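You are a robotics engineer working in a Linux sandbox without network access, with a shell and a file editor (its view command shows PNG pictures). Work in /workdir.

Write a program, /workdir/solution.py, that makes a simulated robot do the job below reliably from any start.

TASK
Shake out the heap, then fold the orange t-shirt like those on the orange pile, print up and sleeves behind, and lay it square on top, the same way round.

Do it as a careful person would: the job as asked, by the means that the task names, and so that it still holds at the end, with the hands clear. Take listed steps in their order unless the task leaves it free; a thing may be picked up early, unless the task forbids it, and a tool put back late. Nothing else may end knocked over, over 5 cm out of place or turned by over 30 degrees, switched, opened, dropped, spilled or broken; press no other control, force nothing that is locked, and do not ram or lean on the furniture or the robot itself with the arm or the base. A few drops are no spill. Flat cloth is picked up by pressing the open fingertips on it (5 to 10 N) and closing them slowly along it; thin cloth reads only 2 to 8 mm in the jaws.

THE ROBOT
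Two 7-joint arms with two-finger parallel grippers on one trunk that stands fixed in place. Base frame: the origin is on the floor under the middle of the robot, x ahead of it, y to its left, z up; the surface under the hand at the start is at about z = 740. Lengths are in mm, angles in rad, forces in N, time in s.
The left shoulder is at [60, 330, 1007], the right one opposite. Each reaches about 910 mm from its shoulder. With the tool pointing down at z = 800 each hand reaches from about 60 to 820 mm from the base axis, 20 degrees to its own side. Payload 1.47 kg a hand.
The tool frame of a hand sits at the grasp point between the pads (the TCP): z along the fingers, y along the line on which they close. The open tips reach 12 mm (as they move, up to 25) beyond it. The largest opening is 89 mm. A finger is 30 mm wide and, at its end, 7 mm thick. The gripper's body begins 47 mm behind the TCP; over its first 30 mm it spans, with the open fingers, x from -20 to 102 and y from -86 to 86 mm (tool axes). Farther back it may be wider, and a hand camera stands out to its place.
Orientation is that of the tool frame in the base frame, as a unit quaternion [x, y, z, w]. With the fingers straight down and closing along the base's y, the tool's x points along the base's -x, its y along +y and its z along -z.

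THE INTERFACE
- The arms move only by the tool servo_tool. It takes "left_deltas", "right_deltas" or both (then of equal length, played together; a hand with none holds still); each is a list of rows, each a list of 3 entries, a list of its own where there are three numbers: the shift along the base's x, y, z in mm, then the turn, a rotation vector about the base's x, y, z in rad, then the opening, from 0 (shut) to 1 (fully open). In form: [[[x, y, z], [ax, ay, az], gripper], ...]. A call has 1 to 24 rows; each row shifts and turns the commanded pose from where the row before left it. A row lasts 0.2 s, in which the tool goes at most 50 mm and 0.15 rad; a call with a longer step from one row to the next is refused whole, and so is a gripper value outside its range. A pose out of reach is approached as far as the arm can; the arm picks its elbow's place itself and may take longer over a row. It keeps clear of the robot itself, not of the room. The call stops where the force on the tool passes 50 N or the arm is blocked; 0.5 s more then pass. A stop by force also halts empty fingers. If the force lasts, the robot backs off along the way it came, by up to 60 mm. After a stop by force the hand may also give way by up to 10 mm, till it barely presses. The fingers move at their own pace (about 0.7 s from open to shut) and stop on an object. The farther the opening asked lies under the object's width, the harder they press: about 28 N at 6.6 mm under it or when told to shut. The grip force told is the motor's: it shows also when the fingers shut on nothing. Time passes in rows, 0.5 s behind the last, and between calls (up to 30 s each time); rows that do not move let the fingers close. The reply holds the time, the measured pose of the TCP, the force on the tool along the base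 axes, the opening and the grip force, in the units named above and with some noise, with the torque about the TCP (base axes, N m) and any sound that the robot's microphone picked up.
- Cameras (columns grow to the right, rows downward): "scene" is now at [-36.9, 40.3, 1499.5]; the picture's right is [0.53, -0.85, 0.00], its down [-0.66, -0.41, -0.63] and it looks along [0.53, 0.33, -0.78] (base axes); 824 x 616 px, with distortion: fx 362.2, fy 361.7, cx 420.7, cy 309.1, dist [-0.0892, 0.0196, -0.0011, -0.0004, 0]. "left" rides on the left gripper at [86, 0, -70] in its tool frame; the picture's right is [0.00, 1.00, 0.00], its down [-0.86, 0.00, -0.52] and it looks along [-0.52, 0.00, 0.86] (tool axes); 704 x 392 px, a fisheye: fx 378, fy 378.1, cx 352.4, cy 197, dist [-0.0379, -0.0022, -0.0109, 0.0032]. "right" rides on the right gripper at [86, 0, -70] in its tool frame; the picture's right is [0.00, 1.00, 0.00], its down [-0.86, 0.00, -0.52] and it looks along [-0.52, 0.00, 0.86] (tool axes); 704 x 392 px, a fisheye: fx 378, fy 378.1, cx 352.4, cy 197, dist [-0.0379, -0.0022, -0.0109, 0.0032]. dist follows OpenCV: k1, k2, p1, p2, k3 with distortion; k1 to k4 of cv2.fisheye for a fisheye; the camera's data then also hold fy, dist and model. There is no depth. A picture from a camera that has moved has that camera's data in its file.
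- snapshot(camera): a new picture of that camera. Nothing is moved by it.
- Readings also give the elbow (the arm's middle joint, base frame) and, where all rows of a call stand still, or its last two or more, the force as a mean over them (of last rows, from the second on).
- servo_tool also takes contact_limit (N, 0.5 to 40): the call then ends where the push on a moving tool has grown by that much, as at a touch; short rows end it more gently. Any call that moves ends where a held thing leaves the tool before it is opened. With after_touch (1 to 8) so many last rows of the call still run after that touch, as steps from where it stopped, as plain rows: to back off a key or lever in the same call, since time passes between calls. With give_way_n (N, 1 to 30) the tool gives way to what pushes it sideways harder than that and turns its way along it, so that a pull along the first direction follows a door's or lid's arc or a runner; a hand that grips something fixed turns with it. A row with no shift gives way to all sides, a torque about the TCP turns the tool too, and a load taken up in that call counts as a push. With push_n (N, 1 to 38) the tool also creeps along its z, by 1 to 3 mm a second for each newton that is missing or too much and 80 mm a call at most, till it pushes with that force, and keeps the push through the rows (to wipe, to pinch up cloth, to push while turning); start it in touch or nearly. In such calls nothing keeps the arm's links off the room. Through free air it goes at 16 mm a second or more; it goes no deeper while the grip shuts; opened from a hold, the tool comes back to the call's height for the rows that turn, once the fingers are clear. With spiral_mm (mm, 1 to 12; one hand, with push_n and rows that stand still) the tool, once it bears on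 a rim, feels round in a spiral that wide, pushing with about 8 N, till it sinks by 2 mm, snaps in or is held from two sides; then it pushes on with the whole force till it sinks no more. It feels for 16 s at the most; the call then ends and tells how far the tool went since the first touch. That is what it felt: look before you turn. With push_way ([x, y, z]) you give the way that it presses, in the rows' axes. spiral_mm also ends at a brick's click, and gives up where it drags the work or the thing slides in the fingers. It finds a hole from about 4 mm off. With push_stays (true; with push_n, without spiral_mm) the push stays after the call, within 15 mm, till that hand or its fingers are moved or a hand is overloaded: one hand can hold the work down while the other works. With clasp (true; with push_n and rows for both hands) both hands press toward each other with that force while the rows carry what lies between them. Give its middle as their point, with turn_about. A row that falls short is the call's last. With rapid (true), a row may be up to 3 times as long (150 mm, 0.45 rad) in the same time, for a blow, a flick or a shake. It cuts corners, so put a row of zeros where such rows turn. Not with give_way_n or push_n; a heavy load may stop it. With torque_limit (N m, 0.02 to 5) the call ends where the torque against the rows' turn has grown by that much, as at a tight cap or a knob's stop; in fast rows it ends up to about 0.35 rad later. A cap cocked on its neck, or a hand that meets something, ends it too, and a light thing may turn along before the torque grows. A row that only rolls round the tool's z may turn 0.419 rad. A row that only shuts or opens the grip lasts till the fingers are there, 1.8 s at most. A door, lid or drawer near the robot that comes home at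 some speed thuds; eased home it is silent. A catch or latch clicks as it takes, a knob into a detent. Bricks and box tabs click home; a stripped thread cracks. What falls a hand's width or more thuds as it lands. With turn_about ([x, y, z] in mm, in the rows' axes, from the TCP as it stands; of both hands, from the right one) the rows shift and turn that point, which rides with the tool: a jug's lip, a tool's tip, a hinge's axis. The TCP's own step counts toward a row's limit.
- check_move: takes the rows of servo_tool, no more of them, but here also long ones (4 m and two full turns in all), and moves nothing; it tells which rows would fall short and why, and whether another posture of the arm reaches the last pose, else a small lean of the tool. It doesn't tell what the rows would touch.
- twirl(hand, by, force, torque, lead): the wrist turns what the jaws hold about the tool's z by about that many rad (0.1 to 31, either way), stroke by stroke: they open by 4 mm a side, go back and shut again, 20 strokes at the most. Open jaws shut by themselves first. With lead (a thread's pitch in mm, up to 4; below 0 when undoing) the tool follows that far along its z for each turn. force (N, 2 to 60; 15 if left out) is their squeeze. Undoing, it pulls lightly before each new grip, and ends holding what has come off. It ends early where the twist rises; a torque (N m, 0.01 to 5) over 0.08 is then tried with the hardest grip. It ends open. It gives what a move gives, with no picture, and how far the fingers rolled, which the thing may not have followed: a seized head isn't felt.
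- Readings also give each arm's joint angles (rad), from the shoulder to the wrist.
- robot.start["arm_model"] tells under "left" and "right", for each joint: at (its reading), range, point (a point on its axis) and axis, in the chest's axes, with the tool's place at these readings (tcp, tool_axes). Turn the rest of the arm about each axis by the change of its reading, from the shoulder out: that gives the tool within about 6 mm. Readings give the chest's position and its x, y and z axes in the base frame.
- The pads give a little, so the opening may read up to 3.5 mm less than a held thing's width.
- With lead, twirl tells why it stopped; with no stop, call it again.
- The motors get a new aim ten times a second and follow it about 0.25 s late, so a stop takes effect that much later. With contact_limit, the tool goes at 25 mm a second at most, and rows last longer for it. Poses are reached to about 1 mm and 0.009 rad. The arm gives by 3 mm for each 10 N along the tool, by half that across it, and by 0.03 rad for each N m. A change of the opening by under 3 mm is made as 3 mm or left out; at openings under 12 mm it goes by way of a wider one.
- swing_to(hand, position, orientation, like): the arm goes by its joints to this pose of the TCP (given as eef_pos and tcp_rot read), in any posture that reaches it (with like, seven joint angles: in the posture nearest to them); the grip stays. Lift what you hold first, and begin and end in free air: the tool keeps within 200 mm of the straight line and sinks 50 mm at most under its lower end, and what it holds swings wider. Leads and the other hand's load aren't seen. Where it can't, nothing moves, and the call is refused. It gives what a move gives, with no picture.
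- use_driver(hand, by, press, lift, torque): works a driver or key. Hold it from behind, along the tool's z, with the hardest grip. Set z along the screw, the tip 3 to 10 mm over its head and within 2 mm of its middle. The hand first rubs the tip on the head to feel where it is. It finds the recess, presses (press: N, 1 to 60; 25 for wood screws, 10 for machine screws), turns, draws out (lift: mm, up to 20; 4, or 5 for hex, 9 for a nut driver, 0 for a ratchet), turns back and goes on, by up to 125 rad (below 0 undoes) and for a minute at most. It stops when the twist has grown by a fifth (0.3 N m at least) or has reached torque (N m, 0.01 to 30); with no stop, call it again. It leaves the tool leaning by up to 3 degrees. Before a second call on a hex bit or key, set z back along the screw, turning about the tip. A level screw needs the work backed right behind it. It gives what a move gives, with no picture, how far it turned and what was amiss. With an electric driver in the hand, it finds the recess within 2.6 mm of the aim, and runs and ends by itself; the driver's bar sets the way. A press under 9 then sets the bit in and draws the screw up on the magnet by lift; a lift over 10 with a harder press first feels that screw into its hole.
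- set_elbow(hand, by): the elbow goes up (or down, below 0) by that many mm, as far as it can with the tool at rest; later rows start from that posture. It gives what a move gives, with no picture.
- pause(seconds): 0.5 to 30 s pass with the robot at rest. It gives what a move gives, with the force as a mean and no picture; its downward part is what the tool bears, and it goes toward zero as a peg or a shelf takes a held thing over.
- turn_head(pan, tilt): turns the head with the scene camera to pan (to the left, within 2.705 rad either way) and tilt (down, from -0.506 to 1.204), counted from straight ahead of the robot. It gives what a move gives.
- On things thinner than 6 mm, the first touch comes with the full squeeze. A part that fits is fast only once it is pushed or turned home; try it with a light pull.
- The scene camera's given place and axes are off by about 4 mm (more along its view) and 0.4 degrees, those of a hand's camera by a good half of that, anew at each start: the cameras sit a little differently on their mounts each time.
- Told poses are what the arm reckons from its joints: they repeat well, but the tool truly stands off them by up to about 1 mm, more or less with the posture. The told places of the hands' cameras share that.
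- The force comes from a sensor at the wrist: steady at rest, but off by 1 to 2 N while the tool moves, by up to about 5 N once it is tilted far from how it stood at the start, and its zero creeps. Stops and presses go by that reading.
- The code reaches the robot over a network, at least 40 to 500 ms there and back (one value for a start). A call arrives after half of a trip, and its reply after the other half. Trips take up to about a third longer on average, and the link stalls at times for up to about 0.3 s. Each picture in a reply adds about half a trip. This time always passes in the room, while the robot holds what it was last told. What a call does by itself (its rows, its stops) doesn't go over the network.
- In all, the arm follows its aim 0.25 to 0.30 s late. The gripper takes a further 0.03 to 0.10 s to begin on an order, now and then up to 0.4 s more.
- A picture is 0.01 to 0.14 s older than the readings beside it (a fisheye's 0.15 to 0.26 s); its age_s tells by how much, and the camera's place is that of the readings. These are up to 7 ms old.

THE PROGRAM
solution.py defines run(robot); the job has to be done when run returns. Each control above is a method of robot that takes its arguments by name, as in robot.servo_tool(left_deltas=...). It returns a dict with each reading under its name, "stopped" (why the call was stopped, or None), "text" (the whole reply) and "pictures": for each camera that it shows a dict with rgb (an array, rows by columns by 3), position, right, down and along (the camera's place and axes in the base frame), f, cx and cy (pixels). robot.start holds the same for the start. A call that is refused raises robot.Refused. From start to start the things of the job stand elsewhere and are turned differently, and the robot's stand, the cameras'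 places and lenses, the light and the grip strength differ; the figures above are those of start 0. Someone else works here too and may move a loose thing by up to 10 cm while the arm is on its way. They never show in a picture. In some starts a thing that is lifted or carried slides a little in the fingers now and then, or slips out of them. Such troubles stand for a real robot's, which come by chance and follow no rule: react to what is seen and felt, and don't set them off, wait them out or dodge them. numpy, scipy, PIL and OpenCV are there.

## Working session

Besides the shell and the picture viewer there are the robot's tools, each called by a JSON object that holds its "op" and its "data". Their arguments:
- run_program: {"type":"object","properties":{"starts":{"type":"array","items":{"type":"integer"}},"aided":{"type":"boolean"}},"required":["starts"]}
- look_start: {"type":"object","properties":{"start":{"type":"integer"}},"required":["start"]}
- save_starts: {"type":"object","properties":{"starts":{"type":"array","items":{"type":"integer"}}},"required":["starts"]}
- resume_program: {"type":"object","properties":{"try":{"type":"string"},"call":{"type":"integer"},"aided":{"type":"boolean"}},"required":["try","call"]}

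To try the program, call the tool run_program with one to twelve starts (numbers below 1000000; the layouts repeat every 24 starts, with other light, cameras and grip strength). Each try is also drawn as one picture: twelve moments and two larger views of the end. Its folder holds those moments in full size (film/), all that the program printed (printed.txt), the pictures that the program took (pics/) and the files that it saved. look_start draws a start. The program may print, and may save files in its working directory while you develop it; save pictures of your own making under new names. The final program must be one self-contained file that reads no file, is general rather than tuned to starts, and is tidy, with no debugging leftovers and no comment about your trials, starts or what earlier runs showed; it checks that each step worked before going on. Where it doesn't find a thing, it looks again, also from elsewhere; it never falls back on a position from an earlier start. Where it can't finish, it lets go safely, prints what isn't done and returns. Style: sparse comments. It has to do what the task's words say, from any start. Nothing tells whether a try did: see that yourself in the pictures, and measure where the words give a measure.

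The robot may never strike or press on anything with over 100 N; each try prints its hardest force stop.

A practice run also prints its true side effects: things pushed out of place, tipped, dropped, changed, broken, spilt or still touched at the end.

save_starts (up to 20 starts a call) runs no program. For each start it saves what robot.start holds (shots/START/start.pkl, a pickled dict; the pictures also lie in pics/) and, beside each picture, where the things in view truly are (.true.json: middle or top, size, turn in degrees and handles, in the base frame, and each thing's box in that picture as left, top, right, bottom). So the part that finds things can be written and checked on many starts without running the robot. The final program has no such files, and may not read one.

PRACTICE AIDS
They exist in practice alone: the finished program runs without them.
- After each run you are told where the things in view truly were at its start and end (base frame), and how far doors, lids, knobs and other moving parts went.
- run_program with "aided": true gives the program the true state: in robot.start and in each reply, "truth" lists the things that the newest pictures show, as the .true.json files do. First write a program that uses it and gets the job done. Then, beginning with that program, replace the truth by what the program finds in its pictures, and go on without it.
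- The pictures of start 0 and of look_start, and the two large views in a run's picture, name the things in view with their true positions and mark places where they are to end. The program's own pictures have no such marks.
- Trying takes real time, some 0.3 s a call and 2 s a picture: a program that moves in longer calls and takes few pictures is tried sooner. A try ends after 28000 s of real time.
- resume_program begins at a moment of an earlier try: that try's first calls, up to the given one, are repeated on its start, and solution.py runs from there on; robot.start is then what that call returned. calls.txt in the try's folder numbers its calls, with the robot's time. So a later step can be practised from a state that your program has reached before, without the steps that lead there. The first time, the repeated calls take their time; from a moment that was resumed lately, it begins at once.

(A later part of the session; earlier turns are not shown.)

{"op": "run_program", "data": {"starts": [422,423,424,425,426]}}

```text
start 422: the program ran to its end; ended at 216 s after 113 calls; force stops 0; side effects: none; picture: runs/036_start422/film.png
truly, at the start (base frame, mm): orange t-shirt middle [469.0, 384.0, 772.0], its own corners (two of the hem, then the upper outer ends) [[472.0, 322.0, 742.0], [472.0, 371.0, 741.0], [565.0, 416.0, 741.0], [398.0, 336.0, 741.0]], the middle of its top edge [490.0, 472.0, 744.0], 20% lying open; folded orange t-shirt middle [410.0, 40.0, 771.0], turned -84.0 degrees; folded orange t-shirt middle [422.0, 48.0, 750.0], turned -87.0 degrees; card tray middle [665.0, -45.0, 762.0], turned -90.0 degrees
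truly, at the end (base frame, mm): orange t-shirt middle [398.0, 35.0, 792.0], its own corners (two of the hem, then the upper outer ends) [[470.0, 37.0, 788.0], [476.0, -2.0, 790.0], [439.0, 75.0, 791.0], [461.0, 13.0, 793.0]], the middle of its top edge [510.0, 59.0, 783.0], 30% lying open; folded orange t-shirt middle [410.0, 40.0, 771.0], turned -84.0 degrees; folded orange t-shirt middle [422.0, 48.0, 750.0], turned -87.0 degrees
Done: the shirt lies folded on its pile

start 423: the program ran to its end; ended at 807 s after 406 calls; force stops 0; side effects: none; picture: runs/036_start423/film.png
truly, at the start (base frame, mm): orange t-shirt middle [541.0, 376.0, 772.0], its own corners (two of the hem, then the upper outer ends) [[538.0, 438.0, 742.0], [538.0, 389.0, 741.0], [445.0, 345.0, 741.0], [612.0, 424.0, 741.0]], the middle of its top edge [520.0, 288.0, 744.0], 20% lying open; folded orange t-shirt middle [451.0, 25.0, 771.0], turned -96.0 degrees; folded orange t-shirt middle [461.0, 22.0, 750.0], turned -98.0 degrees; card tray middle [715.0, -45.0, 762.0], turned -90.0 degrees; earplug case middle [480.0, -295.0, 749.0], turned -2.0 degrees
truly, at the end (base frame, mm): orange t-shirt middle [446.0, 25.0, 794.0], its own corners (two of the hem, then the upper outer ends) [[521.0, 19.0, 794.0], [520.0, 4.0, 793.0], [495.0, 61.0, 790.0], [487.0, -24.0, 796.0]], the middle of its top edge [558.0, 4.0, 790.0], 27% lying open; folded orange t-shirt middle [451.0, 24.0, 771.0], turned -96.0 degrees; folded orange t-shirt middle [461.0, 22.0, 750.0], turned -98.0 degrees
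truly, parts that move: blue box inner wall turns from 90 (shut) to 0 (open) degrees: -0 at the start, -0 to -0 on the way, -0 at the end; blue box wall top turns from 90 (shut) to 0 (open) degrees: -0 at the start, -0 to -0 on the way, -0 at the end; blue box left front ear turns from 90 (shut) to 0 (open) degrees: -0 at the start, -0 to -0 on the way, -0 at the end; blue box front wall turns from 90 (shut) to 0 (open) degrees: -0 at the start, -0 to -0 on the way, -0 at the end; blue box right front ear turns from 90 (shut) to 0 (open) degrees: -0 at the start, -0 to -0 on the way, -0 at the end; blue box left side turns from 90 (shut) to 0 (open) degrees: 0 at the start, 0 to 0 on the way, 0 at the end
Folding again, as the shirt stands out at an end
Folding again, as the shirt lies askew
Done: the shirt lies folded on its pile

start 424: the program ran to its end; ended at 362 s after 172 calls; force stops 0; side effects: none; picture: runs/036_start424/film.png
truly, at the start (base frame, mm): orange t-shirt middle [491.0, 426.0, 772.0], its own corners (two of the hem, then the upper outer ends) [[488.0, 488.0, 742.0], [488.0, 439.0, 741.0], [395.0, 394.0, 741.0], [562.0, 474.0, 741.0]], the middle of its top edge [470.0, 338.0, 744.0], 20% lying open; folded orange t-shirt middle [399.0, -14.0, 771.0], turned -83.0 degrees; folded orange t-shirt middle [410.0, -4.0, 750.0], turned -86.0 degrees; card tray middle [665.0, 5.0, 762.0], turned -90.0 degrees; earplug case middle [430.0, -245.0, 749.0], turned -2.0 degrees
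truly, at the end (base frame, mm): orange t-shirt middle [392.0, -15.0, 793.0], its own corners (two of the hem, then the upper outer ends) [[463.0, 24.0, 791.0], [474.0, -42.0, 788.0], [421.0, 37.0, 790.0], [444.0, -40.0, 794.0]], the middle of its top edge [496.0, -22.0, 783.0], 29% lying open; folded orange t-shirt middle [399.0, -14.0, 771.0], turned -83.0 degrees; folded orange t-shirt middle [410.0, -4.0, 750.0], turned -86.0 degrees
truly, parts that move: blue box inner wall turns from 90 (shut) to 0 (open) degrees: -0 at the start, -0 to -0 on the way, -0 at the end; blue box wall top turns from 90 (shut) to 0 (open) degrees: -0 at the start, -0 to -0 on the way, -0 at the end; blue box front wall turns from 90 (shut) to 0 (open) degrees: -0 at the start, -0 to -0 on the way, -0 at the end; blue box right front ear turns from 90 (shut) to 0 (open) degrees: -0 at the start, -0 to -0 on the way, -0 at the end
Done: the shirt lies folded on its pile

start 425: the program ran to its end; ended at 201 s after 109 calls; force stops 0; side effects: none; picture: runs/036_start425/film.png
truly, at the start (base frame, mm): orange t-shirt middle [569.0, 334.0, 772.0], its own corners (two of the hem, then the upper outer ends) [[572.0, 272.0, 742.0], [572.0, 321.0, 741.0], [665.0, 366.0, 741.0], [498.0, 286.0, 741.0]], the middle of its top edge [590.0, 422.0, 744.0], 20% lying open; folded orange t-shirt middle [507.0, -112.0, 771.0], turned -91.0 degrees; folded orange t-shirt middle [517.0, -110.0, 750.0], turned -93.0 degrees
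truly, at the end (base frame, mm): orange t-shirt middle [496.0, -107.0, 792.0], its own corners (two of the hem, then the upper outer ends) [[568.0, -76.0, 788.0], [567.0, -119.0, 793.0], [534.0, -196.0, 783.0], [546.0, -139.0, 792.0]], the middle of its top edge [611.0, -114.0, 783.0], 30% lying open; folded orange t-shirt middle [507.0, -112.0, 771.0], turned -91.0 degrees; folded orange t-shirt middle [517.0, -110.0, 750.0], turned -93.0 degrees
truly, parts that move: blue box inner wall turns from 90 (shut) to 0 (open) degrees: -0 at the start, -0 to -0 on the way, -0 at the end; blue box wall top turns from 90 (shut) to 0 (open) degrees: -0 at the start, -0 to -0 on the way, -0 at the end; blue box front wall turns from 90 (shut) to 0 (open) degrees: -0 at the start, -0 to -0 on the way, -0 at the end; blue box left front ear turns from 90 (shut) to 0 (open) degrees: -0 at the start, -0 to -0 on the way, -0 at the end; blue box right front ear turns from 90 (shut) to 0 (open) degrees: -0 at the start, -0 to -0 on the way, -0 at the end
Done: the shirt lies folded on its pile

start 426: the program ran to its end; ended at 231 s after 109 calls; force stops 0; side effects: none; picture: runs/036_start426/film.png
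truly, at the start (base frame, mm): orange t-shirt middle [469.0, 384.0, 772.0], its own corners (two of the hem, then the upper outer ends) [[472.0, 322.0, 742.0], [472.0, 371.0, 741.0], [565.0, 416.0, 741.0], [398.0, 336.0, 741.0]], the middle of its top edge [490.0, 472.0, 744.0], 20% lying open; folded orange t-shirt middle [403.0, -64.0, 771.0], turned -86.0 degrees; folded orange t-shirt middle [415.0, -58.0, 750.0], turned -88.0 degrees; card tray middle [665.0, -45.0, 762.0], turned -90.0 degrees; preamp leaflet middle [874.0, 130.0, 873.0], turned -90.0 degrees; earplug case middle [430.0, -295.0, 749.0], turned -2.0 degrees
truly, at the end (base frame, mm): orange t-shirt middle [398.0, -61.0, 793.0], its own corners (two of the hem, then the upper outer ends) [[472.0, -30.0, 792.0], [483.0, -84.0, 788.0], [436.0, -22.0, 791.0], [454.0, -89.0, 796.0]], the middle of its top edge [507.0, -48.0, 783.0], 29% lying open; folded orange t-shirt middle [403.0, -64.0, 771.0], turned -86.0 degrees; folded orange t-shirt middle [415.0, -58.0, 750.0], turned -88.0 degrees
truly, parts that move: blue box inner wall turns from 90 (shut) to 0 (open) degrees: -0 at the start, -0 to -0 on the way, -0 at the end; blue box wall top turns from 90 (shut) to 0 (open) degrees: -0 at the start, -0 to -0 on the way, -0 at the end; blue box front wall turns from 90 (shut) to 0 (open) degrees: -0 at the start, -0 to -0 on the way, -0 at the end; blue box left front ear turns from 90 (shut) to 0 (open) degrees: -0 at the start, -0 to -0 on the way, -0 at the end; blue box right front ear turns from 90 (shut) to 0 (open) degrees: -0 at the start, -0 to -0 on the way, -0 at the end
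Done: the shirt lies folded on its pile
```

```bash
cd /workdir/dev; python3 ve.py 036; cmp /workdir/solution.py /workdir/final/cand.py && echo unchanged
```

```text
422 u -101.0 105.0 v -120.0 113.0 size [203. 233.] turn -4.9 fill 0.88 disc [  7. -16.] round 0.95 wr 0.036 seam 0.078
423 u -90.0 86.0 v -109.0 117.0 size [175. 227.] turn -1.0 fill 0.94 disc [-3. -6.] round 0.98 wr 0.024 seam 0.079
424 u -99.0 92.0 v -115.0 122.0 size [192. 234.] turn -1.7 fill 0.92 disc [-3. -7.] round 0.94 wr 0.026 seam 0.057
425 u -98.0 104.0 v -121.0 116.0 size [201. 236.] turn -0.4 fill 0.88 disc [ 14. -15.] round 0.96 wr 0.030 seam 0.079
426 u -86.0 106.0 v -110.0 120.0 size [189. 226.] turn -2.4 fill 0.93 disc [11. -8.] round 0.96 wr 0.031 seam 0.084
unchanged
```

View /tmp/v.png

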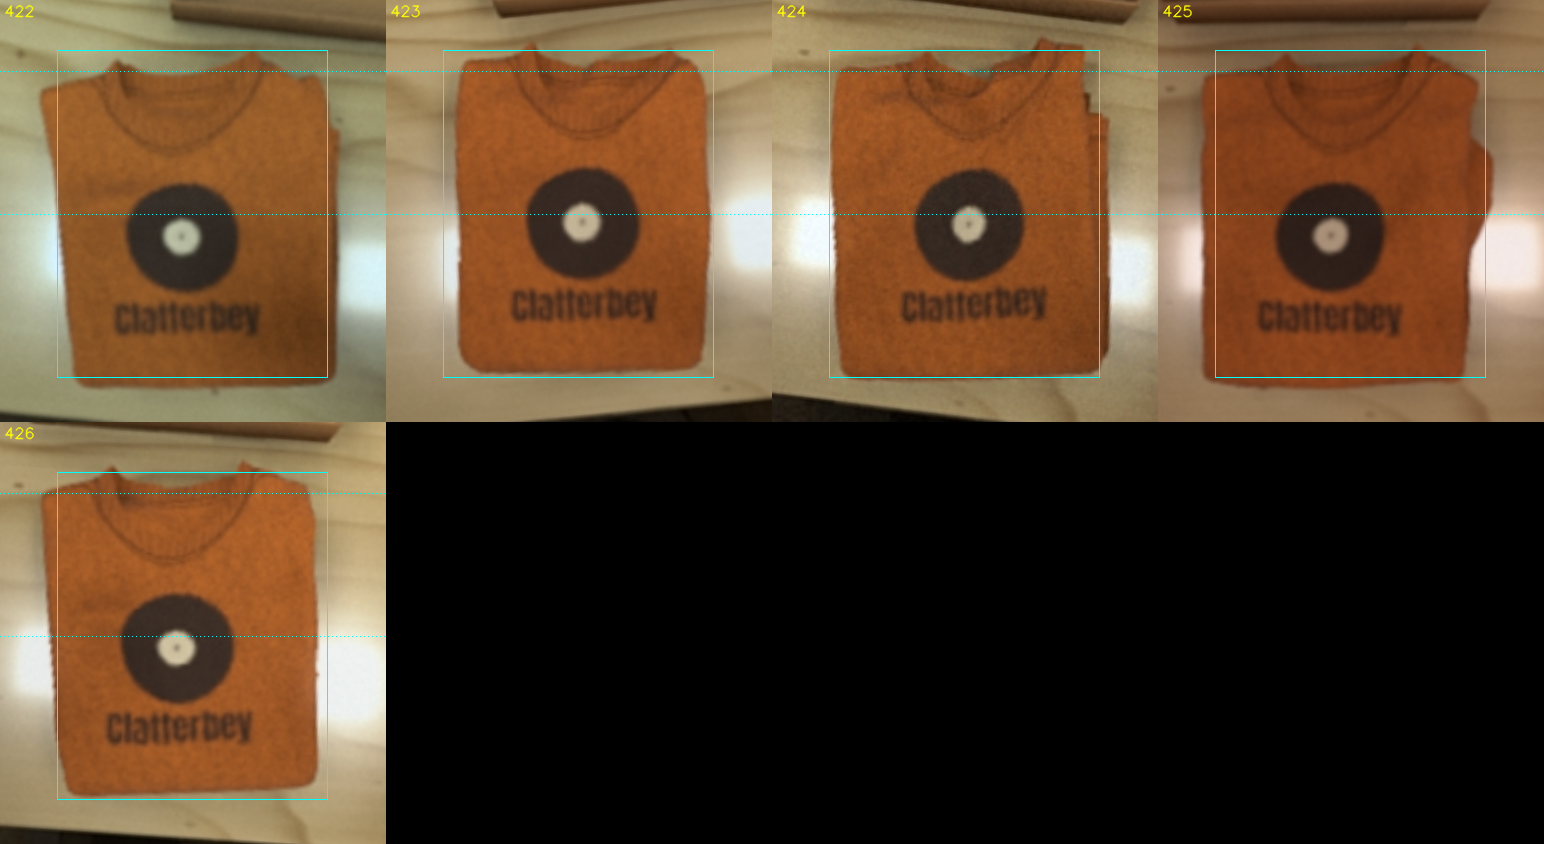

